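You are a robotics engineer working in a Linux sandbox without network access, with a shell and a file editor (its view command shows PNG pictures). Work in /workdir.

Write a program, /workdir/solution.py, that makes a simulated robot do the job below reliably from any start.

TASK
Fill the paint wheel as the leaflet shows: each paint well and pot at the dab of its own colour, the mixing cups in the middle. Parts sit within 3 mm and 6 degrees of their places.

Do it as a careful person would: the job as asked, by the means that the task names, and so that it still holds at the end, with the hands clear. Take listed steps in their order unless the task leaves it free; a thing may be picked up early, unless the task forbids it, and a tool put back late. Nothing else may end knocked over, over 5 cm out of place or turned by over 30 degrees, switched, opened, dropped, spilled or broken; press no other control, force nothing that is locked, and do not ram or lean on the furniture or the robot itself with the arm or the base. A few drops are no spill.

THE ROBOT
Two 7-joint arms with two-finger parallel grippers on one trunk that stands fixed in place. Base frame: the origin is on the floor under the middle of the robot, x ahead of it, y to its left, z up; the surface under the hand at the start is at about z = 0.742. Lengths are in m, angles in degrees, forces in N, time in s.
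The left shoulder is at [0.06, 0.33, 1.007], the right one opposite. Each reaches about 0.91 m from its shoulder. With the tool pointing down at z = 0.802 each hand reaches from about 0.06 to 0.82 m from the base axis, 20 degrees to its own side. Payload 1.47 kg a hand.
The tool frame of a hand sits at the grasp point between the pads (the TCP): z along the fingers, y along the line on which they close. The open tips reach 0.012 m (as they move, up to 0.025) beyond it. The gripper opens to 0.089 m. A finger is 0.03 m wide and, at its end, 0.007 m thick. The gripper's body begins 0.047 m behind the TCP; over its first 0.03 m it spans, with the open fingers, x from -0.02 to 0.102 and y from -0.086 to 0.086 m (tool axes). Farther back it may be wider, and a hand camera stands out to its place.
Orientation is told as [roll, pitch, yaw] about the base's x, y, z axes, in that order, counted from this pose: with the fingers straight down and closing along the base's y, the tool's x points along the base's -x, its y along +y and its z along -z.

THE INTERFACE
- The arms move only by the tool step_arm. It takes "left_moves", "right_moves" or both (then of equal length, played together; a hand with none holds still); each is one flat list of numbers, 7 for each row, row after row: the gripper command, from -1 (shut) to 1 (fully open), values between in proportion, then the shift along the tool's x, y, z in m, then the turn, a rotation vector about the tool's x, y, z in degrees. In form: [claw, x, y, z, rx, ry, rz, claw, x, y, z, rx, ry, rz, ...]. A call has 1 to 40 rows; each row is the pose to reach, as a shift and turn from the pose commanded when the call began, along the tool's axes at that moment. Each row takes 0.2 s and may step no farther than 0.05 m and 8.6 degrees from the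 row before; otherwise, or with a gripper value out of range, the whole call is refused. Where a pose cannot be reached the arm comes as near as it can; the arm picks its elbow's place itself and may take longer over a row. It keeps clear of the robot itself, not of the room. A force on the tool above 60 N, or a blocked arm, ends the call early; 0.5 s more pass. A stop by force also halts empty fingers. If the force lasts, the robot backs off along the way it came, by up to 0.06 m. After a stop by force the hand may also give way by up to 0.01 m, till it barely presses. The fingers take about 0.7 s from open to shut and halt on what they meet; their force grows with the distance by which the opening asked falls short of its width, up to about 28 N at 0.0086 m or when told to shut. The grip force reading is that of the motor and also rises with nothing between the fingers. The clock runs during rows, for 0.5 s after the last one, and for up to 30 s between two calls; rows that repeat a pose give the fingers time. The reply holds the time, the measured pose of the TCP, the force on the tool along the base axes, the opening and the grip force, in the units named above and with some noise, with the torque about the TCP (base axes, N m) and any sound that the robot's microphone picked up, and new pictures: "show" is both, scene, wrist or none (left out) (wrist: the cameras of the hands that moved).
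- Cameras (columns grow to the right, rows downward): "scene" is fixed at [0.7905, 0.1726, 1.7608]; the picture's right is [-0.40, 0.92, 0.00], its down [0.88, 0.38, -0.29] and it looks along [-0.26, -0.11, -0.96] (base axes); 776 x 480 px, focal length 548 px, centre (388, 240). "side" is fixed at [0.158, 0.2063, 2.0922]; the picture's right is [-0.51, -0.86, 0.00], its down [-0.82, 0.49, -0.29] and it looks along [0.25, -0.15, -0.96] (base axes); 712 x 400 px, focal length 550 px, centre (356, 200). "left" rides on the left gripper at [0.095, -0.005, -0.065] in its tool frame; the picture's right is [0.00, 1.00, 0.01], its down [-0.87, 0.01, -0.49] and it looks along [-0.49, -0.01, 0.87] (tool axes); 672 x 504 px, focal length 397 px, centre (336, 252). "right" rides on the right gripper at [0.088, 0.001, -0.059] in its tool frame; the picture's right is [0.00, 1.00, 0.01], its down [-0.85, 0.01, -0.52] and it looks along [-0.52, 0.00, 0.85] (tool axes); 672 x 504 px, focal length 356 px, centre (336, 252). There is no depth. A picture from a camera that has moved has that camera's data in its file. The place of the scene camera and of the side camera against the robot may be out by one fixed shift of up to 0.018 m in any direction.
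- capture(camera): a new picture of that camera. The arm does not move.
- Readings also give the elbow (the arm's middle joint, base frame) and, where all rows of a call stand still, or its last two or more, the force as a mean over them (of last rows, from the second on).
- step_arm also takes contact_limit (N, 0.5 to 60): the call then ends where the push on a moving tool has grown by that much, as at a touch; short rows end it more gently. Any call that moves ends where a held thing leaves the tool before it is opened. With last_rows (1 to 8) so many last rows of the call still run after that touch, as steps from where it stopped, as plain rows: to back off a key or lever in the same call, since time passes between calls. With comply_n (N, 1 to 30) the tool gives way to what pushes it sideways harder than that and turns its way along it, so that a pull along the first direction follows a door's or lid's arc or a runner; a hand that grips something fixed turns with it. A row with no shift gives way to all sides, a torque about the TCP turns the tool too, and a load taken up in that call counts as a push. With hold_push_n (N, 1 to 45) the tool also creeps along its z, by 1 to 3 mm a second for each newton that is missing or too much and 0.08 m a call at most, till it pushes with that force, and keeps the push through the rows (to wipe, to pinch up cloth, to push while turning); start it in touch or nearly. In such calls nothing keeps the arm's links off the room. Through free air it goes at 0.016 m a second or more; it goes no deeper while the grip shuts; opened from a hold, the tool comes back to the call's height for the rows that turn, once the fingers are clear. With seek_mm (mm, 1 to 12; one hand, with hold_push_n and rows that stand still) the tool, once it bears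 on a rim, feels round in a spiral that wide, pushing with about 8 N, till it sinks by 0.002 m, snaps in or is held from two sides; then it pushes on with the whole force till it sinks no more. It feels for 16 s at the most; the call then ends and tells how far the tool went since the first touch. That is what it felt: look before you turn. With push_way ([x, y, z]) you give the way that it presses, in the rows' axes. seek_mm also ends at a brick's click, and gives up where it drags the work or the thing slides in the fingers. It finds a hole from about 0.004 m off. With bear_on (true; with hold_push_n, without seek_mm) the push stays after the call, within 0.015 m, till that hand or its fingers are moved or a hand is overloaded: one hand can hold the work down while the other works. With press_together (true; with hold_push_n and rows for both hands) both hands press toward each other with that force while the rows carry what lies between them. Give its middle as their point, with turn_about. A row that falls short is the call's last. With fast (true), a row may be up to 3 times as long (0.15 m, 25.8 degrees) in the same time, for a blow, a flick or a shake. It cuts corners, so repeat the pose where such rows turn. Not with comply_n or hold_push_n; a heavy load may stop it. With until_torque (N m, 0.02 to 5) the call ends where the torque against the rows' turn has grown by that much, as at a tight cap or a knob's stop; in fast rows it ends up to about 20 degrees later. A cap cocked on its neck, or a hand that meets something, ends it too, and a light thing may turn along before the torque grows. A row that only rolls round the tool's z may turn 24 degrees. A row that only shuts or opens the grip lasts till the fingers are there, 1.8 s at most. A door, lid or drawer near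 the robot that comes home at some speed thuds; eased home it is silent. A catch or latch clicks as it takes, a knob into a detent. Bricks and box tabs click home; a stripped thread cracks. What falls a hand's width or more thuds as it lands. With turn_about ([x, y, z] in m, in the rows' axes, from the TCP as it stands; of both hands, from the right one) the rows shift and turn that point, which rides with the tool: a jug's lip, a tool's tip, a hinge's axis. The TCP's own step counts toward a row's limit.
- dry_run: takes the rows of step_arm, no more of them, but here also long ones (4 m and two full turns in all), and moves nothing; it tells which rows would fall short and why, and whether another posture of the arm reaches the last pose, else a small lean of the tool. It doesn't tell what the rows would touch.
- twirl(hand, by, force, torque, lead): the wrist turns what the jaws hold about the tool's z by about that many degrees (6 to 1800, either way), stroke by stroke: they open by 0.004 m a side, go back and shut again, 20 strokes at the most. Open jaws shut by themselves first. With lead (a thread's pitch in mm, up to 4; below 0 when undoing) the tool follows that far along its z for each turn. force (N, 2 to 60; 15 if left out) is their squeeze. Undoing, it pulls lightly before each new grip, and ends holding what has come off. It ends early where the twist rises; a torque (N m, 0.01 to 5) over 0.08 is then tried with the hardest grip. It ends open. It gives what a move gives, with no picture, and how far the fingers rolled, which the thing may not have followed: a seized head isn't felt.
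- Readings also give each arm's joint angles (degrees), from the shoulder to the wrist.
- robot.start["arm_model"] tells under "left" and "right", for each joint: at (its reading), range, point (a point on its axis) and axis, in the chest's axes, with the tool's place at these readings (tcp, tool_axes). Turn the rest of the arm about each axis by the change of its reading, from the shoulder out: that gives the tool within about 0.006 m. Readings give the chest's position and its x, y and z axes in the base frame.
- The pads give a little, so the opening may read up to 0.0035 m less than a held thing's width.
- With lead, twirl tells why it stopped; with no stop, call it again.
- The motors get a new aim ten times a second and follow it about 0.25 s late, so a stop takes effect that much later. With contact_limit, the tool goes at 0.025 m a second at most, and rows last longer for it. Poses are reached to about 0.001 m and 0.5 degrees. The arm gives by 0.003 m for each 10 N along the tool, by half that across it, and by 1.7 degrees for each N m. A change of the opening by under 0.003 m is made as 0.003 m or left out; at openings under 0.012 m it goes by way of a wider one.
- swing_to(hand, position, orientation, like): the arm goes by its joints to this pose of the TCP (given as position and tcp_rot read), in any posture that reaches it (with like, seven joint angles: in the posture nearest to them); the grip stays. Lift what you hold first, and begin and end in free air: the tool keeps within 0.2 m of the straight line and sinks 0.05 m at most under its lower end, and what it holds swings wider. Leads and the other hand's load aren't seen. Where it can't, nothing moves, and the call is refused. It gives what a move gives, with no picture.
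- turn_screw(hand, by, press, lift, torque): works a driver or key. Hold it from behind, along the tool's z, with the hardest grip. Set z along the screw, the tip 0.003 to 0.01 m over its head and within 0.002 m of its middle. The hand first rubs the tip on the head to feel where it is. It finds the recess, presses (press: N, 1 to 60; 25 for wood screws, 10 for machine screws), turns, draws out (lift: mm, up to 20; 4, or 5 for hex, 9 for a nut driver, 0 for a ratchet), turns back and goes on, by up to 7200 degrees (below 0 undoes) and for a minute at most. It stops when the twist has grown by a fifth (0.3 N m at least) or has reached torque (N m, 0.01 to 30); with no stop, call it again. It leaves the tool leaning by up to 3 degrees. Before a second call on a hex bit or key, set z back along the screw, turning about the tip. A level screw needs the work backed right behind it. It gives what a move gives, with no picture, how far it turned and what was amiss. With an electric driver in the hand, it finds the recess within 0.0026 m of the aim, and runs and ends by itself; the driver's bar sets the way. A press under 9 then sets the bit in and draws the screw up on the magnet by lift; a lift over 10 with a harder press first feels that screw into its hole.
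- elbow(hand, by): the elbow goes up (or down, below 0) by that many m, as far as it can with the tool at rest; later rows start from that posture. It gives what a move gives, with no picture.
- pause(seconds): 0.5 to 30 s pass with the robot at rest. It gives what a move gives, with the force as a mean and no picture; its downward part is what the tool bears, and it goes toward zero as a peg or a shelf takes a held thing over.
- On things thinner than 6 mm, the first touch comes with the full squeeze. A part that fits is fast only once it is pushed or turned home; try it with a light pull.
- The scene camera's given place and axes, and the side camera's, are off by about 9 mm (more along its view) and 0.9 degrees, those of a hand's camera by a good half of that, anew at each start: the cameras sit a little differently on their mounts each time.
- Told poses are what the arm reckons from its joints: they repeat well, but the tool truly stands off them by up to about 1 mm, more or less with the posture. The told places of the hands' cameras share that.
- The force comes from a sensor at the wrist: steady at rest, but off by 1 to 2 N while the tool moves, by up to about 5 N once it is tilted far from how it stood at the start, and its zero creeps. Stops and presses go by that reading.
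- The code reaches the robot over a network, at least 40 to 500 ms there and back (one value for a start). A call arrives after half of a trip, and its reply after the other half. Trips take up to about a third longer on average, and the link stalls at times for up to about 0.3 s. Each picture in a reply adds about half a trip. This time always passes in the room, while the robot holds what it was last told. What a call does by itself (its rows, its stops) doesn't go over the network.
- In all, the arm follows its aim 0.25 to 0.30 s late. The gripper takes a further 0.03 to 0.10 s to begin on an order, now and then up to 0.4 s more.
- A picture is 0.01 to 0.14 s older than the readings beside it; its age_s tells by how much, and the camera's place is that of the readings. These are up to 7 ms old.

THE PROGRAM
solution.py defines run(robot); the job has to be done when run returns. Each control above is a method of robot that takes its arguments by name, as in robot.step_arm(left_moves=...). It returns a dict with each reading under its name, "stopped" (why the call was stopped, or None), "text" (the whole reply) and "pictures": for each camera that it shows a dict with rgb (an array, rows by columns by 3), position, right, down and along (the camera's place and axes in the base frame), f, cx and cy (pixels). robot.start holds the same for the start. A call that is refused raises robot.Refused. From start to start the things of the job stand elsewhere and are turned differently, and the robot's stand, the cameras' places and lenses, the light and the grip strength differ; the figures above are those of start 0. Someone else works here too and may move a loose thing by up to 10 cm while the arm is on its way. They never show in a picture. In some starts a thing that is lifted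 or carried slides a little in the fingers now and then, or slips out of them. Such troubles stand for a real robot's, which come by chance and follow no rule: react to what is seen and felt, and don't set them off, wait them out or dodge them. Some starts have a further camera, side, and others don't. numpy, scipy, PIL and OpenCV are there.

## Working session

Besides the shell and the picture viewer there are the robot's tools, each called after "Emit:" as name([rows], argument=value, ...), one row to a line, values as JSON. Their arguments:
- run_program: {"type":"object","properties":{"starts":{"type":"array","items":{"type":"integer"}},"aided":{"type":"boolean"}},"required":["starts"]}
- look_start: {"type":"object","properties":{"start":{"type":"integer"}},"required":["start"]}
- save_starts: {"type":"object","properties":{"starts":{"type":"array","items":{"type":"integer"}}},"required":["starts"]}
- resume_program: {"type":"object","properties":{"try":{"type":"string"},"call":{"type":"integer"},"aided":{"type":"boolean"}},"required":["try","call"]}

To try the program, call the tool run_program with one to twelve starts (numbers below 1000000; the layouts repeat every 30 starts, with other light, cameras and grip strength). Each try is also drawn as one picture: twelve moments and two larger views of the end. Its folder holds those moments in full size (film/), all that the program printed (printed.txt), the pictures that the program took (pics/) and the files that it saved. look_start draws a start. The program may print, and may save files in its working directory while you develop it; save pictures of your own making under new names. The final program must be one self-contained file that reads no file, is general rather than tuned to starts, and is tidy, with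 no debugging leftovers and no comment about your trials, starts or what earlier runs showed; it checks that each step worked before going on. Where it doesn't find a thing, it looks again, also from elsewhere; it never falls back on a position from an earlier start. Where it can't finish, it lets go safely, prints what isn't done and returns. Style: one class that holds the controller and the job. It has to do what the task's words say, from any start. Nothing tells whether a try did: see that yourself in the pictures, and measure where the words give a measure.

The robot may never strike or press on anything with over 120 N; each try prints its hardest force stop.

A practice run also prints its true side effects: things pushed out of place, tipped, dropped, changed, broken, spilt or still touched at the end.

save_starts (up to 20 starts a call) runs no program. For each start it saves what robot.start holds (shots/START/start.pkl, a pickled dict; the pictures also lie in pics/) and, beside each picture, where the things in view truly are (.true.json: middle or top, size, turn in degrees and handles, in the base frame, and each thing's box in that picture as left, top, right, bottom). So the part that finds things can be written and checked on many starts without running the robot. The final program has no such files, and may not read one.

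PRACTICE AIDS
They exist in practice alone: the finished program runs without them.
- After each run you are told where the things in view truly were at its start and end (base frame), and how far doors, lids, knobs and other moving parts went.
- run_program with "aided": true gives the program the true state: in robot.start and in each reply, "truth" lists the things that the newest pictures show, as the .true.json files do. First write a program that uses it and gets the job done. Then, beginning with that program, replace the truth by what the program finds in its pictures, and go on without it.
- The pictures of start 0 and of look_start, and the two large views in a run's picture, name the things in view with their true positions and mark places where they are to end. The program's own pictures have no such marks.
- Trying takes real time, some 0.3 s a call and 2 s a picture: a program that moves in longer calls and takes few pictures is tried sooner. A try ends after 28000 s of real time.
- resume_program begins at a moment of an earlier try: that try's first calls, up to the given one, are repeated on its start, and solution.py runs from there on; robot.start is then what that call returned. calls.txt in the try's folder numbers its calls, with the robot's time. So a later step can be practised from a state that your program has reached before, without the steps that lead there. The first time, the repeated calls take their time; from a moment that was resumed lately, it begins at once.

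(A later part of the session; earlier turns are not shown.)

```bash
cd /workdir && cat src/20_parts.py src/30_room.py src/40_arm.py
```

```text
    # ------------------------------------------------------------------ the parts

    def rim_guesses(self, view, low, high, ground):
        """Kinds and poses of outlines that look like the rim of a part standing on the ground."""
        step, border = 0.00125, 24
        grid = self.sheet(low - border * step, high + border * step, ground + 0.021 * self.scale, step)
        pixels = self.project(view, grid)
        pale = cv2.GaussianBlur(self.sample(view.pale, pixels), (0, 0), 0.6)
        shown = cv2.erode(self.sample(view.clear, pixels), np.ones((5, 5))) > 0.99
        gap = np.clip(1.8 * (view.place[2] - ground) / view.focal / step, 2.0, 3.5)
        layers = []
        for way in self.toward(np.arange(12) * 15.0) * gap:
            sides = [cv2.warpAffine(pale, np.float32([[1, 0, k * way[1]], [0, 1, k * way[0]]]), pale.shape[::-1])
                     for k in (-1, 1)]
            ridge = shown * (0.3 * np.clip((pale - np.max(sides, 0)) / 0.04, 0, 1)
                             + 0.7 * np.clip((pale - np.mean(sides, 0)) / 0.05, 0, 1))
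            layers.append(np.maximum(ridge, 0.6 * cv2.dilate(ridge, np.ones((3, 3)))))
        guesses = []
        for kind in HALF:
            points, normals = self.outline(kind, 20)
            yaws = np.arange(0, 180, 6.0) if kind == "well" else np.zeros(1)
            scores = np.stack([self.shifted_mean(
                [layers[k] for k in np.round((self.bearing(normals) + yaw) / 15).astype(int) % 12],
                (points @ self.turn(yaw * UP).T)[:, :2] * self.scale / step, border) for yaw in yaws])
            score = scores.max(0)
            peaks = np.argwhere((score > 0.45) & (score == cv2.dilate(score, np.ones((17, 17)))))
            for row, column in sorted(peaks, key=lambda peak: -score[tuple(peak)])[:60]:
                ray = grid[row + border, column + border] - view.place
                top = view.place + ray * (ground + HEIGHT[kind] * self.scale - view.place[2]) / ray[2]
                guesses.append((kind, (top, self.turn(yaws[scores[:, row, column].argmax()] * UP))))
        return guesses

    def over_plate(self, points, margin=0.0):
        local = (points - self.wheel[0]) @ self.wheel[1]
        return abs(local[..., :2]).max(-1) < PLATE_HALF * self.scale + margin

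    def on_table(self, part):
        """Whether a part stands flat on the bare table."""
        return self.tilt(part.pose[1]) < 4 and part.pose[0][2] < self.table + HEIGHT[part.kind] * self.scale + 0.003

    def on_leaflet(self, view, point):
        """Whether the leaflet lies in the view's line of sight to the point."""
        return self.leaflet_gap(np.linspace(point, view.place, 80)).min() < 0

    def colour_of(self, view, kind, pose):
        """The colour inside a rim, against the rim's own white."""
        points, _ = self.outline(kind)
        inside = pose[0] + np.vstack([points * 0.35, points * 0.55]) * self.scale @ pose[1].T
        inside = inside[self.sees(view, inside)]
        rim = pose[0] + self.rim_model(kind)[:2].mean(0) @ pose[1].T
        rim = rim[self.sees(view, rim)]
        if len(inside) < 8 or len(rim) < 8:
            return None
        paint, white = (self.sample(view.rgb, self.project(view, spots)) / self.cast[view.camera]
                        for spots in (inside, rim))
        return np.median(paint, 0) / (np.percentile(white.mean(1), 75) + 1)

    def parts_in(self, view, low, high):
        """The parts that stand upright on the table within these bounds."""
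        found = []
        known = [(part.kind, part.pose) for part in self.located() if self.on_table(part)]
        for kind, pose in self.rim_guesses(view, low, high, self.table) + known:
            if self.over_plate(pose[0]) or not self.sees(view, pose[0]) or self.on_leaflet(view, pose[0]):
                continue
            fit = self.fit([view], self.rim_model(kind), pose, (0.003, 0.003, 0.0001, 0.1, 0.1, 6))
            colour = self.colour_of(view, kind, fit.pose)
            if fit.quality > 0.62 and fit.shown > 0.6 and colour is not None:
                distance = np.linalg.norm(fit.pose[0] - view.place)
                found.append(Record(kind=kind, pose=fit.pose, colour=colour, quality=fit.quality,
                                    weight=fit.agreeing * view.focal / distance))
        kept = []
        for each in sorted(found, key=lambda each: -each.weight):
            if all(np.linalg.norm(each.pose[0] - other.pose[0]) > 0.024 for other in kept):
                kept.append(each)
        return kept

    def gather(self, finds):
        """Joins the finds of several views into parts, the best attested first."""
        groups = []
        for find in sorted(finds, key=lambda find: -find.weight):
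            near = [group for group in groups if np.linalg.norm(group[0].pose[0] - find.pose[0]) < 0.018]
            if near:
                near[0].append(find)
            else:
                groups.append([find])
        parts = []
        for group in groups:
            kind = max(HALF, key=lambda kind: sum(find.weight for find in group if find.kind == kind))
            group = [find for find in group if find.kind == kind]
            parts.append(Record(kind=kind, pose=group[0].pose, colours=[find.colour for find in group],
                                support=sum(find.quality ** 2 for find in group)))
        return sorted(parts, key=lambda part: -part.support)

    def colour_misfit(self, name, colours):
        """How unlike a paint these colours are, allowing for shade and glare."""
        glare = np.array([0.0, 0.05, 0.12, 0.25])[:, None, None]
        paint = np.array(PAINTS[name][2] if name in PAINTS else CUP_COLOUR)
        difference = np.log(np.array(colours) + 0.1) - np.log(np.hypot(paint, 2 * glare) + 0.1)
        shade = difference.mean(-1, keepdims=True)
        misfits = (((difference - shade) ** 2).sum(-1, keepdims=True) + 0.3 * shade ** 2 + 0.04 * glare).min(0)
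        return np.sqrt(misfits).mean()

    def suits(self, part, colours):
        """Whether the colours are about as near to a part's own as to that of any other."""
        misfits = {each.name: self.colour_misfit(each.name, colours) for each in self.parts if each.kind == part.kind}
        return misfits[part.name] < min(misfits.values()) + 0.06

    def located(self):
        return [part for part in self.parts if part.pose]

    def update_parts(self, views, low=SPACE_LOW, high=SPACE_HIGH):
        """Follows the loose parts that the views show, also moved ones; returns them."""
        finds = self.gather([find for view in views for find in self.parts_in(view, low, high)])
        loose = [part for part in self.parts if not part.seat]
        missed = [not part.pose or any(self.sees(view, part.pose[0]) for view in views) for part in loose]
        costs = np.ones((len(loose), len(finds)))
        for row, column in np.ndindex(costs.shape):
            part, find = loose[row], finds[column]
            away = np.linalg.norm(find.pose[0] - part.pose[0]) if part.pose else 0.05
            if part.kind == find.kind and away < 0.012:
                costs[row, column] = away - 1
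            elif part.kind == find.kind and away < 0.13 and missed[row]:
                costs[row, column] = 2 * self.colour_misfit(part.name, find.colours) + away + 0.2 / find.support
        seen = []
        for row, column in zip(*linear_sum_assignment(np.minimum(costs, 1))):
            if costs[row, column] < 0.9:
                loose[row].pose = finds[column].pose
                seen.append(loose[row])
        return seen

    def tumbled_guesses(self, views, kind, place):
        """Poses of any tilt near a place at which the views show a rim round a plain middle."""
        step, border = 0.002, 14
        extent = 0.12 + border * step
        heights = 0.013 + step * np.arange(-border, 26 + border)
        grid = self.sheet(place[:2] - extent, place[:2] + extent, self.table, step) + heights[:, None, None, None] * UP
        edges, shown = [], []
        for view in views:
            pixels = self.project(view, grid)
            contrast = cv2.morphologyEx(cv2.GaussianBlur(view.pale, (0, 0), 0.8), cv2.MORPH_GRADIENT, np.ones((3, 3)))
            shown.append(self.sample(view.clear, pixels))
            edges.append(shown[-1] * self.sample(np.clip(contrast / 0.1 - 0.3, 0, 1), pixels))
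        rim = self.rim_model(kind)[:2].mean(0)
        points = np.vstack([rim[::2], 0.45 * rim[::5]])
        eyes, inner = self.unit(np.array([view.place for view in views]) - place), grid[(slice(border, -border),) * 3]
        best, chosen, rotations = np.zeros(inner.shape[:3], np.float32), np.zeros(inner.shape[:3], int), []
        for tilt in np.linspace(0, 90, 8):
            for axis in self.toward(np.linspace(0, 360, 1 + int(27 * np.sin(np.radians(tilt))), endpoint=False)):
                facing = np.flatnonzero(eyes @ self.turn(tilt * axis)[:, 2] > 0.2)
                if len(facing) < 2:
                    continue
                marked = sum(edges[k] for k in facing) / (sum(shown[k] for k in facing) + 0.1)
                layers = [np.uint8(9.9 * marked ** 2)] * 20 + [np.uint8(9 * (1 - marked) ** 2)] * 8
                for spin in np.arange(0, 180, 12.0) if kind == "well" else [0]:
                    rotations.append(self.turn(tilt * axis) @ self.turn(spin * UP))
                    score = self.shifted_mean(layers, np.roll(points @ rotations[-1].T, 1, 1) / step, border)
                    chosen[score > best] = len(rotations) - 1
                    best = np.maximum(best, score)
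        peaks = np.argwhere((best > 4.5) & (best == ndimage.maximum_filter(best, 5)))
        peaks = sorted(map(tuple, peaks), key=lambda peak: -best[peak])
        return [(inner[peak], rotations[chosen[peak]]) for peak in peaks[:120]]

    def find_tumbled(self, views, part, place):
        """The pose of a part that may lie tilted on other things near a place, or None."""
        best = Record(agreeing=0, pose=None)
        for pose in self.tumbled_guesses(views, part.kind, place):
            facing = [view for view in views if self.unit(view.place - pose[0]) @ pose[1][:, 2] > 0.15]
            if len(facing) < 2 or self.kit_gap(self.hull(part.kind, pose).mean(0), None) < 0.003:
                continue
            fit = self.fit(facing, self.rim_model(part.kind), pose, (0.003, 0.003, 0.003, 8, 8, 8))
            colours = [self.colour_of(view, part.kind, fit.pose) for view in facing]
            colours = [colour for colour in colours if colour is not None]
            if fit.quality > 0.62 and fit.agreeing > max(best.agreeing, 45) and colours and self.suits(part, colours):
                best = fit
        return best.pose

    # ------------------------------------------------------------------ the room

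    @staticmethod
    def structure(view):
        """The picture's structure tensor, scaled so that a clean edge has trace one."""
        logs = cv2.GaussianBlur(np.log(view.rgb + 30), (0, 0), 1.2)
        across, down = cv2.Sobel(logs, -1, 1, 0), cv2.Sobel(logs, -1, 0, 1)
        tensor = cv2.GaussianBlur(np.stack([across ** 2, across * down, down ** 2], 2).sum(3), (0, 0), 1.8)
        trace = tensor[..., :1] + tensor[..., 2:]
        return tensor / (trace + 5 * np.percentile(trace, 30) + 1e-4)

    def edge_strength(self, view, structure, points, way):
        """From 0 to 1, how clearly the view shows an edge that runs this way through each point."""
        pixels = self.project(view, points)
        x, y = np.moveaxis(self.unit(self.project(view, points + 0.002 * way) - pixels), -1, 0)
        xx, xy, yy = np.moveaxis(self.sample(structure, pixels), -1, 0)
        return np.maximum(xx + yy - 4 * (xx * x * x + 2 * xy * x * y + yy * y * y), 0)

    def leaflet_points(self, sideways, upward):
        """Points of the leaflet in its own frame, by fractions of its half width and length."""
        run, rise = self.toward(LEAFLET_SLOPE)[:2] * LEAFLET_LENGTH
        return self.combinations(sideways, upward) @ np.array([(0, LEAFLET_WIDTH / 2, 0), (run, 0, rise)])

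    def find_leaflet(self, views):
        """Finds the leaflet behind the wheel by its four edges."""
        step, border = 0.004, 66
        low, high = self.wheel[0][:2] + (0.08, -0.3), self.wheel[0][:2] + (0.36, 0.3)
        grid = self.sheet(low - border * step, high + border * step, self.table, step)
        level, sloping = self.unit(self.leaflet_points([1], [0])[0]), self.unit(self.leaflet_points([0], [1])[0])
        pieces = [(self.leaflet_points(np.linspace(-0.95, 0.95, 12), [end]), level) for end in (0, 1)]
        pieces += [(self.leaflet_points((-1, 1), [height]), sloping) for height in np.linspace(0.05, 0.95, 8)]
        layers, structures = [], [self.structure(view) for view in views]
        for points, way in pieces:
            spots = grid + points[0, 2] * UP
            shown = np.array([self.sees(view, spots) for view in views])
            strength = np.array([self.edge_strength(*each, spots, way) for each in zip(views, structures)])
            layers += [(strength * shown).sum(0) / (shown.sum(0) + 1)] * len(points)
        points, best = np.vstack([points for points, _ in pieces]), 0.0
        for rotation in self.turn(np.arange(-30, 31.0)[:, None] * UP):
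            score = self.shifted_mean(layers, (points @ rotation.T)[:, :2] / step, border)
            row, column = np.unravel_index(score.argmax(), score.shape)
            if score.max() > best:
                best, self.leaflet = score.max(), (grid[row + border, column + border], rotation)

    def leaflet_hull(self):
        """Points round the leaflet and its stand."""
        face = self.leaflet_points((-1.04, 1.04), (-0.02, 1.03))
        return self.leaflet[0] + np.vstack([face, face * (1.5, 1, 0)]) @ self.leaflet[1].T

    def unexplained(self, view):
        """The view's mask without the wheel, the leaflet and the known parts."""
        mask = view.clear.copy()
        edge = (-PLATE_HALF, PLATE_HALF)
        self.blot(view, mask, self.on_wheel(self.combinations(edge, edge, (-PLATE_HEIGHT, 0))))
        self.blot(view, mask, self.leaflet_hull())
        for part in self.located():
            self.blot(view, mask, self.hull(part.kind, part.pose, 0.003))
        return cv2.erode(mask, np.ones((9, 9)))

    def table_lines(self, views, masks, side, operation):
        """Lines on one side of the wheel, as bearing and distance, and how well each is marked."""
        step, low, patch = 0.004, np.array([0.1, -1.2]), np.ones((9, 9))
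        grid = self.sheet(low, (1.6, 1.2), self.table, step)
        marked, seen = np.zeros((2,) + grid.shape[:2], np.float32)
        for view, mask in zip(views, masks):
            pixels = self.project(view, grid)
            shown = cv2.erode(self.sample(mask, pixels), patch) > 0.99
            pale = cv2.GaussianBlur(self.sample(view.pale, pixels), (0, 0), 0.8)
            marked += shown * np.clip(operation(pale, patch), 0, 1)
            seen += shown
        lines = self.combinations(side + np.arange(-22, 22, 0.5), np.arange(-0.6, 1.5, step))
        away = self.toward(lines[:, 0]) @ self.wheel[0] + lines[:, 1]
        lines, away = lines[away > 0.17], away[away > 0.17]
        normals = self.toward(lines[:, :1])
        spots = self.wheel[0] - away[:, None, None] * normals + np.linspace(-0.4, 0.4, 60)[:, None] * np.cross(UP, normals)
        cells = ((spots[..., :2] - low) / step)[..., ::-1]
        return lines, away, self.sample(marked, cells).sum(1) / (self.sample(seen, cells).sum(1) + 15)

    def find_table_bounds(self, views, masks):
        """Finds the table's front edge and the dark seams at the walls, and blots them from the masks."""
        def blot_strip(line, depths):
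            strip = self.combinations(np.array(depths) - line[1], np.linspace(-1.5, 1.5, 61), [self.table])
            for view, mask in zip(views, masks):
                self.blot(view, mask, strip @ self.turn(line[0] * UP).T)

        lines, away, score = self.table_lines(
            views, masks, 0, lambda pale, patch: cv2.morphologyEx(pale, cv2.MORPH_GRADIENT, patch[:4, :4]) / 0.1 - 1)
        line = lines[(score - away).argmax()]
        self.front = self.toward(line[0]), line[1]
        blot_strip(line, (-1.5, 0.015))
        self.walls = []
        for side in (90, 180, 270):
            lines, away, score = self.table_lines(
                views, masks, side, lambda pale, patch: cv2.morphologyEx(pale, cv2.MORPH_BLACKHAT, patch) / 0.06 - 0.3)
            line = lines[score.argmax()]
            if score.max() > 0.36:
                self.walls.append((self.toward(line[0]), line[1]))
                blot_strip(line, (-0.022, 0.018))

    def silhouettes(self, view, mask):
        """Where a view shows sharp edges inside the mask, or the space between such edges."""
        logs = cv2.GaussianBlur(np.log(view.rgb + 30), (0, 0), 1.2)
        slopes = np.dstack([cv2.Sobel(logs - cv2.GaussianBlur(logs, (0, 0), 3), -1, k, 1 - k) for k in (0, 1)])
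        energy = cv2.GaussianBlur((slopes ** 2).sum(2), (0, 0), 1.2)
        edges = (energy > 8 * np.percentile(energy, 35) + 0.001) & (mask > 0)
        edges &= energy > 0.3 * cv2.dilate(energy, np.ones((9, 9)))
        _, labels, stats, _ = cv2.connectedComponentsWithStats(edges.astype(np.uint8))
        edges &= stats[labels, cv2.CC_STAT_AREA] > 25
        radius = 0.075 * view.focal / (view.place[2] - self.table - 0.12)
        plain = cv2.distanceTransform(np.uint8(~edges), cv2.DIST_L2, cv2.DIST_MASK_PRECISE) > radius
        return np.float32(cv2.distanceTransform(np.uint8(~plain), cv2.DIST_L2, cv2.DIST_MASK_PRECISE) > radius + 1)

    def find_tall_things(self, views, masks):
        """Carves the space over the table down to what stands there, and keeps the distances to it."""
        grid = self.sheet(SPACE_LOW, SPACE_HIGH, self.table, CELL)
        silhouettes = [self.silhouettes(view, mask) for view, mask in zip(views, masks)]
        self.tall = None
        standing = ((self.room_gap(grid) > 0.01) & (grid @ self.front[0] + self.front[1] > 0.01)
                    & (self.kit_gap(grid, None) > 0.015))
        solid = np.zeros(grid.shape[:2] + (int((TALLEST + 0.14) / CELL),), bool)
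        for level in range(1, int(TALLEST / CELL)):
            points, filled, empty = grid[standing] + level * CELL * UP, 0, 0
            for view, mask, silhouette in zip(views, masks, silhouettes):
                pixels = self.project(view, points)
                covered = self.sample(silhouette, pixels) > 0.5
                filled = filled + covered
                empty = empty + ~covered * (0.6 * self.sample(mask, pixels) + 0.4 * self.sample(view.clear, pixels))
            standing[standing] = (filled >= 1.5 * empty) & (filled >= 2 * (level == 1))
            solid[..., level] = standing
        labels, count = ndimage.label(solid[..., 5])
        solid &= (np.bincount(labels[solid[..., 9]], minlength=count + 1) > 3)[labels][..., None]
        if solid.any():
            self.tall = (ndimage.distance_transform_edt(~solid) - 0.5) * CELL

    # ------------------------------------------------------------------ the arms' shape

    def tool(self, hand):
        """The measured place and axes of a hand's tool."""
        turned = Rotation.from_euler("xyz", self.reading[hand + "_tcp_rot"], degrees=True).as_matrix()
        return np.array(self.reading[hand + "_position"], float), turned * (-1, 1, -1)

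    def leaning(self, poses):
        return self.turn(np.stack([poses[..., 4], -poses[..., 3], np.zeros_like(poses[..., 3])], -1))

    def tool_axes(self, poses):
        return self.leaning(poses) @ self.turn(poses[..., 5:] * UP) * (1, -1, -1)

    def pose_from(self, place, axes, heading):
        """The poses with these places and tool axes, on the full turn nearest to the heading."""
        poses = np.concatenate([place, self.unit(axes[..., :2, 2]) * self.tilt(-axes)[..., None], 0 * place[..., :1]], -1)
        ahead = np.einsum("...ji,...j->...i", self.leaning(poses), axes[..., 0])
        poses[..., 5] = heading + self.wrap(self.bearing(ahead) - heading)
        return poses

    def hand_pose(self, hand):
        """The measured pose; the last joint tells which full turn the heading is on."""
        place, axes = self.tool(hand)
        twist = HANDS[hand] * self.reading[hand + "_joint angles"][6]
        return self.pose_from(place, axes, self.bearing(place - self.shoulder[hand]) + twist)

    @staticmethod
    def tip_length(opening):
        """How far the finger tips reach beyond the TCP."""
        return np.sqrt(0.055 ** 2 - (opening / 2 - 0.009) ** 2) - 0.0299

    def finger_boxes(self, hand):
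        place, axes = self.tool(hand)
        opening = self.reading[hand + "_opening"]
        box = self.combinations((-0.0165, 0.0165), (opening / 2 - 0.0003, opening / 2 + 0.014),
                                (-0.04, self.tip_length(opening) + 0.002))
        return [place + box * (1, side, 1) @ axes.T for side in (-1, 1)]

    def finger_points(self, openings):
        """Points on the ends of both fingers, in tool axes, for each opening."""
        side, x, outer, back = self.combinations((-1, 1), np.array([-1, -0.6, -0.3, 0, 0.3, 0.6, 1]) * FINGER_HALF_WIDTH,
                                                 (0.2, 1), (0, 0.004, 0.009, 0.015, 0.022)).T
        thickness = FINGER_THICKNESS * np.where((back > 0.008) & (abs(x) < 0.01), 2, 1)
        openings = openings[:, None]
        return np.stack([x + 0 * openings, side * (openings / 2 + outer * thickness),
                         self.tip_length(openings) - back], -1)

    def camera_line(self, hand):
        """The place of a hand's camera and its line of sight, in tool axes."""
        place, axes = self.tool(hand)
        picture = self.robot.start["pictures"][hand]
        return (np.array(picture["position"]) - place) @ axes, np.array(picture["along"]) @ axes

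    def posture(self, hand, poses):
        """The arm at each pose with its elbow up, and the degrees that its joints have to spare."""
        axes = self.tool_axes(poses)
        along = axes[..., 2]
        flange = poses[:, :3] - HAND_LENGTH * along
        forearm = self.unit((flange - self.shoulder[hand]) * (1, 1, 0))
        for _ in range(4):
            offset = self.unit(forearm - (forearm * along).sum(1, keepdims=True) * along)
            wrist = flange - WRIST_OFFSET * offset
            span = np.linalg.norm(wrist - self.shoulder[hand], axis=1, keepdims=True)
            line = (wrist - self.shoulder[hand]) / span
            hinge = self.unit(np.cross(UP, line))
            ahead = np.clip((span ** 2 + UPPER_ARM ** 2 - FOREARM ** 2) / (2 * span), -UPPER_ARM, UPPER_ARM)
            elbow = self.shoulder[hand] + ahead * line + np.sqrt(UPPER_ARM ** 2 - ahead ** 2) * np.cross(line, hinge)
            chord, bend = self.unit(wrist - elbow), np.radians(FOREARM_BEND)
            forearm = np.cos(bend) * chord + np.sin(bend) * np.cross(hinge, chord)
        outward = self.bearing(line)
        swing = self.wrap(self.bearing(np.einsum("nji,nj->ni", self.leaning(poses), offset)) - outward)
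        twist = poses[:, 5] - outward - swing
        flex = np.degrees(np.arccos(np.clip((forearm * along).sum(1), -1, 1)))
        spare = np.min([163 - abs(twist), 97 - abs(swing), flex - 9,
                        (0.645 - span[:, 0]) * 1000, (span[:, 0] - 0.23) * 1000], 0)
        return Record(place=poses[:, :3], axes=axes, wrist=wrist, elbow=elbow, hinge=hinge,
                      forearm=forearm, twist=twist, spare=spare)

    def arm_balls(self, hand, arm):
        """Middles and radii of balls that hold the arm in each of the postures."""
        eye, sight = self.camera_in_hand[hand]
        balls = np.vstack([HAND_BALLS, np.r_[eye - 0.016 * sight, 0.025]])
        flange = arm.place - HAND_LENGTH * arm.axes[..., 2]
        knuckle = self.unit(np.cross(arm.forearm, arm.axes[..., 2]))
        outer = HANDS[hand] * arm.hinge
        links = [((flange + arm.wrist) / 2 + 0.01 * arm.axes[..., 2], 0.05),
                 (arm.wrist + 0.03 * knuckle, 0.052), (arm.wrist - 0.03 * knuckle, 0.052),
                 (arm.wrist - 0.09 * arm.forearm, 0.07), (arm.wrist - 0.18 * arm.forearm, 0.06),
                 (arm.wrist - 0.27 * arm.forearm + 0.03 * outer, 0.075),
                 (arm.elbow, 0.065), (arm.elbow + 0.065 * outer, 0.062),
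                 ((arm.elbow + self.shoulder[hand]) / 2, 0.07)]
        middles = np.concatenate([arm.place[:, None] + np.einsum("nij,kj->nki", arm.axes, balls[:, :3]),
                                  np.stack([middle for middle, _ in links], 1)], 1)
        return middles, np.r_[balls[:, 3], [radius for _, radius in links]]

    def chain(self, hand, joints):
        """The arm at these joint angles, in the form of posture, with its Jacobian."""
        model = self.arm_model[hand]
        turns = self.turn(self.unit(np.array(model["axis"])) * (joints - np.array(model["at"]))[:, None])
        rotation, shift, points, axes = np.eye(3), self.chest, [], []
        for point, axis, turn in zip(np.array(model["point"]), np.array(model["axis"]), turns):
            points.append(rotation @ point + shift)
            axes.append(rotation @ axis)
            shift, rotation = shift + rotation @ (point - turn @ point), rotation @ turn
        points, axes, place = np.array(points), np.array(axes), rotation @ model["tcp"] + shift
        return Record(place=place[None], axes=(rotation @ np.array(model["tool_axes"]).T)[None],
                      wrist=points[4:5], elbow=points[3:4], hinge=axes[3:4],
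                      forearm=axes[4:5] * np.sign(axes[4] @ (points[4] - points[3])),
                      jacobian=np.vstack([np.cross(axes, place - points).T, axes.T]))

    def present_balls(self, hand):
        middles, radii = self.arm_balls(hand, self.chain(hand, np.array(self.reading[hand + "_joint angles"])))
        return middles[0], radii
```

```bash
cd /workdir && cat src/50_motion.py src/60_grips.py
```

```text
    # ------------------------------------------------------------------ moving

    @staticmethod
    def outside(first, second):
        """The distance from a corner, given the distances from its two faces."""
        return np.where((first > 0) & (second > 0), np.hypot(first, second), np.maximum(first, second))

    def leaflet_gap(self, points):
        behind, beside, above = np.moveaxis((points - self.leaflet[0]) @ self.leaflet[1], -1, 0)
        run, rise = self.toward(LEAFLET_SLOPE)[:2]
        wedge = np.maximum(above * run - behind * rise, above - LEAFLET_LENGTH * rise)
        return self.outside(abs(beside) - LEAFLET_WIDTH / 2, wedge)

    def room_gap(self, points):
        """How far points lie from the walls, the leaflet and the tall things on the table."""
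        gaps = [np.ones(points.shape[:-1])] + [points @ normal + distance for normal, distance in self.walls]
        if self.tall is not None:
            cells = np.moveaxis(points - np.r_[SPACE_LOW, self.table], -1, 0) / CELL
            gaps.append(ndimage.map_coordinates(self.tall, cells, order=1, cval=1.0))
        if self.leaflet:
            gaps.append(self.leaflet_gap(points))
        return np.min(gaps, 0)

    def kit_gap(self, points, but):
        """How far points lie from the wheel and from all parts but one."""
        blocks = [(part.kind, part.pose, 0.0) for part in self.located() if part is not but]
        blocks += [(seat.kind, (self.on_wheel(seat.middle + WALL_HEIGHT * UP), self.seated_pose(seat)[1]),
                    PLAY + WALL_WIDTH) for seat in self.seats]
        local = (points - self.wheel[0]) @ self.wheel[1]
        gap = self.outside(abs(local[..., :2]).max(-1) - PLATE_HALF * self.scale, local[..., 2])
        flat = points.reshape(-1, 3)[:, :2]
        low, high = flat.min(0) - 0.04, flat.max(0) + 0.04
        for kind, (top, rotation), grow in blocks:
            if (low < top[:2]).all() and (top[:2] < high).all():
                x, y, z = np.moveaxis((points - top) @ rotation, -1, 0)
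                length, width = np.array(HALF[kind]) * self.scale + grow
                beside = self.outside(abs(x) - length, abs(y) - width) if kind == "well" else np.hypot(x, y) - length
                gap = np.minimum(gap, self.outside(beside, 3 * z if grow else z))
        return gap

    def freedom(self, hand, poses, gripping=False):
        """The gap round the arm at each pose, and what it has to spare in joints and height.

        For a grip, the other arm counts as parked and the hand may come down between the parts.
        """
        arm, other = self.posture(hand, poses), self.other(hand)
        middles, radii = self.arm_balls(hand, arm)
        if gripping:
            others = self.arm_balls(other, self.posture(other, self.rest_pose(other)[None]))[0][0]
            headroom = middles[:, 1:, 2] - self.table
            low = (headroom - radii[1:] < 0.06) & (arm.spare > 0)[:, None]
            if low.any():
                headroom[low] = np.minimum(headroom[low] - 0.01, self.kit_gap(middles[:, 1:][low], None))
            headroom -= radii[1:]
        else:
            others = self.present_balls(other)[0]
            raised = self.over_plate(middles, 0.02) if self.wheel else True
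            headroom = middles[..., 2] - radii - self.table - self.scale * (HEIGHT["cup"] + PLATE_HEIGHT * raised)
        to_other = (cdist(middles.reshape(-1, 3), others) - radii).min(1).reshape(middles.shape[:2])
        return Record(gap=(np.minimum(self.room_gap(middles), to_other - 0.02) - radii).min(1),
                      spare=np.minimum(arm.spare, 1000 * headroom.min(1) - 3), twist=arm.twist)

    @staticmethod
    def other(hand):
        return "left" if hand == "right" else "right"

    @staticmethod
    def line(start, goal, stride=1.0):
        """The poses that follow start on the straight way to goal, one for each row."""
        count = int(np.linalg.norm((goal - start) / ROW) / stride) + 1
        return np.linspace(start, goal, count + 1)[1:]

    def route(self, hand, start, goal):
        """Poses along a short way that keeps clear of everything, or None."""
        ends = np.array([start, goal])
        at_ends = self.freedom(hand, ends)

        def free(poses, margin):
            away, room = cdist(poses / ROW, ends / ROW), self.freedom(hand, poses)
            return ((room.gap > np.minimum(margin, (at_ends.gap - 0.002 + 0.1 * margin * away).min(1)))
                    & (room.spare > np.minimum(0, (at_ends.spare - 2 + away).min(1))))

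        for count, margin in ((0, 0.035), (150, 0.035), (400, 0.015)):
            nodes = start + self.random.uniform(-0.2, 1.2, (count, 1)).clip(0, 1) * (goal - start)
            nodes += self.random.uniform(0, 1, (count, 1)) * self.random.normal(
                (-0.04, 0, 0.14, 0, 0, 0), (0.1, 0.1, 0.08, 14, 14, 35), (count, 6))
            nodes = np.vstack([ends, nodes[free(nodes, margin)]]) if count else ends
            lengths = cdist(nodes / ROW, nodes / ROW) + 1
            for _ in range(3 * count + 1):
                total, before = dijkstra(lengths, indices=0, return_predecessors=True)
                if np.isinf(total[1]):
                    break
                node, legs = 1, []
                while node and free(self.line(nodes[before[node]], nodes[node], 0.4), margin).all():
                    legs.insert(0, self.line(nodes[before[node]], nodes[node]))
                    node = before[node]
                if not node:
                    return np.vstack(legs)
                lengths[before[node], node] = lengths[node, before[node]] = 0
        return None

    def step(self, hand, poses, **options):
        """Leads the tool through the poses in one call; tells whether it got to the last one."""
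        place, axes = self.tool(hand)
        rows = np.column_stack([np.full(len(poses), 2 * self.jaws[hand] / FULL_OPENING - 1),
                                (poses[:, :3] - place) @ axes,
                                Rotation.from_matrix(axes.T @ self.tool_axes(poses)).as_rotvec(degrees=True)])
        self.reading = self.robot.step_arm(**{hand + "_moves": rows.ravel().tolist()}, **options)
        return not self.reading["stopped"] and np.linalg.norm(self.tool(hand)[0] - poses[-1, :3]) < 0.009

    def set_jaws(self, hand, opening):
        self.jaws[hand] = min(opening, FULL_OPENING)
        self.step(hand, np.array([self.hand_pose(hand)] * 2))

    def solve_joints(self, hand, joints, target, movable=1):
        """Joint angles near the given ones that put the tool where the target arm has it."""
        for _ in range(30):
            arm = self.chain(hand, joints)
            error = np.r_[target.place[0] - arm.place[0],
                          Rotation.from_matrix(target.axes[0] @ arm.axes[0].T).as_rotvec()]
            slopes = arm.jacobian * movable
            change = slopes.T @ np.linalg.solve(slopes @ slopes.T + 1e-4 * np.eye(6), error)
            joints = joints + np.degrees(change).clip(-8, 8)
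            if abs(change).max() < 1e-4:
                break
        return joints

    def joint_gap(self, hand, joints):
        """How far the arm stays from the room at these joint angles."""
        middles, radii = self.arm_balls(hand, self.chain(hand, joints))
        return (np.minimum(self.room_gap(middles), middles[..., 2] - self.table - 0.03) - radii).min()

    def raise_elbow(self, hand, allowed=0.018):
        """Brings an elbow that has drifted aside back over the line from shoulder to wrist."""
        joints = np.array(self.reading[hand + "_joint angles"], float)
        now = self.chain(hand, joints)
        outward = -HANDS[hand] * self.bearing(now.wrist[0] - self.shoulder[hand])
        goal = self.solve_joints(hand, np.r_[outward, joints[1], 0, joints[3:]], now, (1, 1, 0, 1, 1, 1, 1))
        if np.linalg.norm(self.chain(hand, goal).elbow - now.elbow) < allowed and abs(joints[2]) < 25:
            return
        for stage in np.linspace(joints, goal, int(abs(goal - joints).max() / 40) + 2)[1:]:
            stage = self.solve_joints(hand, stage, now).clip(-168, 168)
            gaps = [self.joint_gap(hand, each) for each in np.linspace(joints, stage, 7)]
            if min(gaps) < min(gaps[0] - 0.012, 0.005):
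                return
            orientation = Rotation.from_matrix(self.chain(hand, stage).axes[0] * (-1, 1, -1))
            with suppress(self.robot.Refused):
                self.reading = self.robot.swing_to(
                    hand=hand, position=self.reading[hand + "_position"],
                    orientation=orientation.as_euler("xyz", degrees=True).tolist(), like=stage.tolist())
            joints = np.array(self.reading[hand + "_joint angles"], float)

    def safe_rows(self, hand, poses):
        """How many of the poses the arm can follow before its drifting elbow takes it near the room."""
        joints = np.array(self.reading[hand + "_joint angles"], float)
        for count, (pose, planned) in enumerate(zip(poses, self.freedom(hand, poses).gap)):
            joints = self.solve_joints(hand, joints, self.posture(hand, pose[None]))
            if count and self.joint_gap(hand, joints) < min(0.012, planned - 0.012):
                return count
        return len(poses)

    def travel(self, hand, goal):
        """Takes a hand to a pose by a free way and lets it settle; tells whether it got there."""
        poses = self.route(hand, self.hand_pose(hand), np.asarray(goal, float))
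        while poses is not None and len(poses):
            stretch = np.array_split(poses, len(poses) // 14 + 1)[0]
            count = self.safe_rows(hand, stretch)
            if not self.step(hand, poses[np.r_[:count, count - 1]]):
                return False
            self.raise_elbow(hand, 0.018 if count == len(stretch) else 0.005)
            poses = poses[count:]
        return poses is not None

    def rest_pose(self, hand):
        heading = np.clip(self.hand_pose(hand)[5], -30, 30)
        return np.array([0.42, 0.3 * HANDS[hand], self.table + SURVEY_HEIGHT + 0.02, 0, 0, heading])

    def park(self, hand):
        rest = self.rest_pose(hand)
        return np.linalg.norm((self.hand_pose(hand) - rest) / ROW) < 0.3 or self.travel(hand, rest)

    # ------------------------------------------------------------------ choosing grips

    def grip_site(self, hand, part, pose):
        """The hand poses that hold a part at this pose, by turn and way, and what each costs."""
        if part.kind == "well":
            turns = np.add.outer((0, 180), (0, CORNER_TURN, 90, 180 - CORNER_TURN)).ravel()
            widths = np.tile((2 * HALF["well"][1], WELL_DIAGONAL, 2 * HALF["well"][0], WELL_DIAGONAL), 2) * self.scale
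            sides = turns % 180
        else:
            turns = np.arange(0, 360, 15.0)
            widths, sides = np.full(len(turns), 2 * HALF[part.kind][0] * self.scale), 0 * turns
        row, way = np.indices((len(turns), len(GRIP_WAYS))).reshape(2, -1)
        (lean, shift, depth), turn, width = GRIP_WAYS[way].T, turns[row], widths[row]
        by_corners = sides[row] % 90 > 0
        axes = self.tool_axes(np.column_stack([np.zeros((len(turn), 3)), self.toward(turn)[:, :2] * lean[:, None], turn]))
        aside = -0.01 * np.clip(lean / 25, -1, 1)
        sunk = (depth * (HEIGHT[part.kind] - WALL_HEIGHT) * self.scale
                - (FINGER_HALF_WIDTH - abs(aside)) * abs(np.sin(np.radians(lean))))
        place = (shift[:, None] * self.toward(turn) - sunk[:, None] * UP
                 - aside[:, None] * axes[..., 0] - self.tip_length(width)[:, None] * axes[..., 2])
        place, axes = pose[0] + place @ pose[1].T, pose[1] @ axes
        poses = self.pose_from(place, axes, 0)
        poses[:, 5] -= 360 * np.round(self.posture(hand, poses).twist / 360)
        possible = (self.posture(hand, poses).spare > 0) & ((shift == 0) | (part.kind == "well") & ~by_corners)
        cost, room = np.full(len(poses), np.inf), np.zeros(len(poses))
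        if possible.any():
            low, high = (self.freedom(hand, poses[possible] + up * LIFT, gripping=True) for up in (0, HOVER))
            gap, spare = np.minimum(low.gap, high.gap), np.minimum(low.spare, high.spare)
            cost[possible] = np.where((gap > 0.003) & (spare > 0), 4 * np.maximum(1 - gap / 0.04, 0) ** 2
                                      + 3 * np.maximum(1 - spare / 15, 0) ** 2 + 0.3 * (low.twist / 160) ** 2, np.inf)
            fingers = place[possible, None] + self.finger_points(width[possible] + 0.003) @ axes[possible].transpose(0, 2, 1)
            room[possible] = np.minimum(self.kit_gap(fingers, part), 3 * (fingers[..., 2] - self.table)).min(1)
        cost += (4 * np.maximum(1 - room / 0.005, 0) ** 2 + 0.5 * (lean / 25) ** 2 + 0.2 * (shift / 0.004) ** 2
                 + 2 * (1 - depth) + 2 * by_corners)
        cost[room < 0.0002] = np.inf
        shape = len(turns), len(GRIP_WAYS)
        return Record(poses=poses.reshape(shape + (6,)), cost=cost.reshape(shape), room=room.reshape(shape),
                      width=widths, sides=sides)

    @staticmethod
    def best_move(starts, ends, target):
        """The cheapest grip of either hand that suits both sites of a move."""
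        moves = []
        for hand in HANDS:
            start, end = starts[hand], ends[hand]
            cost = np.where((start.sides[:, None] == end.sides)[..., None], start.cost[:, None] + end.cost, np.inf)
            first, last, way = np.unravel_index(cost.argmin(), cost.shape)
            moves.append(Record(hand=hand, cost=cost.min(), target=target, width=start.width[first],
                                take=start.poses[first, way], take_room=start.room[first, way],
                                leave=end.poses[last, way], leave_room=end.room[last, way]))
        return min(moves, key=lambda move: move.cost)

    def free_spots(self, part, count):
        """Poses on clear table near the wheel where a part can be set down."""
        spots = self.sheet((0.36, -0.3), (0.7, 0.31), self.table, 0.02).reshape(-1, 3)
        clear = np.min([self.kit_gap(spots, part), self.room_gap(spots) - 0.07,
                        spots @ self.front[0] + self.front[1] - 0.03], 0)
        spots = spots[clear > min(0.045, clear.max() - 0.004)] + HEIGHT[part.kind] * self.scale * UP
        return [(spot, self.turn(self.random.uniform(0, 180) * UP)) for spot in self.random.choice(spots, count)]

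    def plan_move(self, part, seat):
        """How to take a part to its seat, or else to a spot from which a new grip gets it there."""
        def sites(pose):
            return {hand: self.grip_site(hand, part, pose) for hand in HANDS}

        starts, ends = sites(part.pose), sites(self.seated_pose(seat))
        best = self.best_move(starts, ends, self.seated_pose(seat))
        best.seat, total = seat, best.cost
        least = sum(min(site.cost.min() for site in each.values()) for each in (starts, ends))
        if total > least + REGRIP_COST + 1:
            for spot in self.free_spots(part, 40):
                between = sites(spot)
                first, second = self.best_move(starts, between, spot), self.best_move(between, ends, None)
                if first.cost + second.cost + REGRIP_COST < total:
                    best, total, first.seat = first, first.cost + second.cost + REGRIP_COST, None
        best.part, best.cost = part, total
        return best
```

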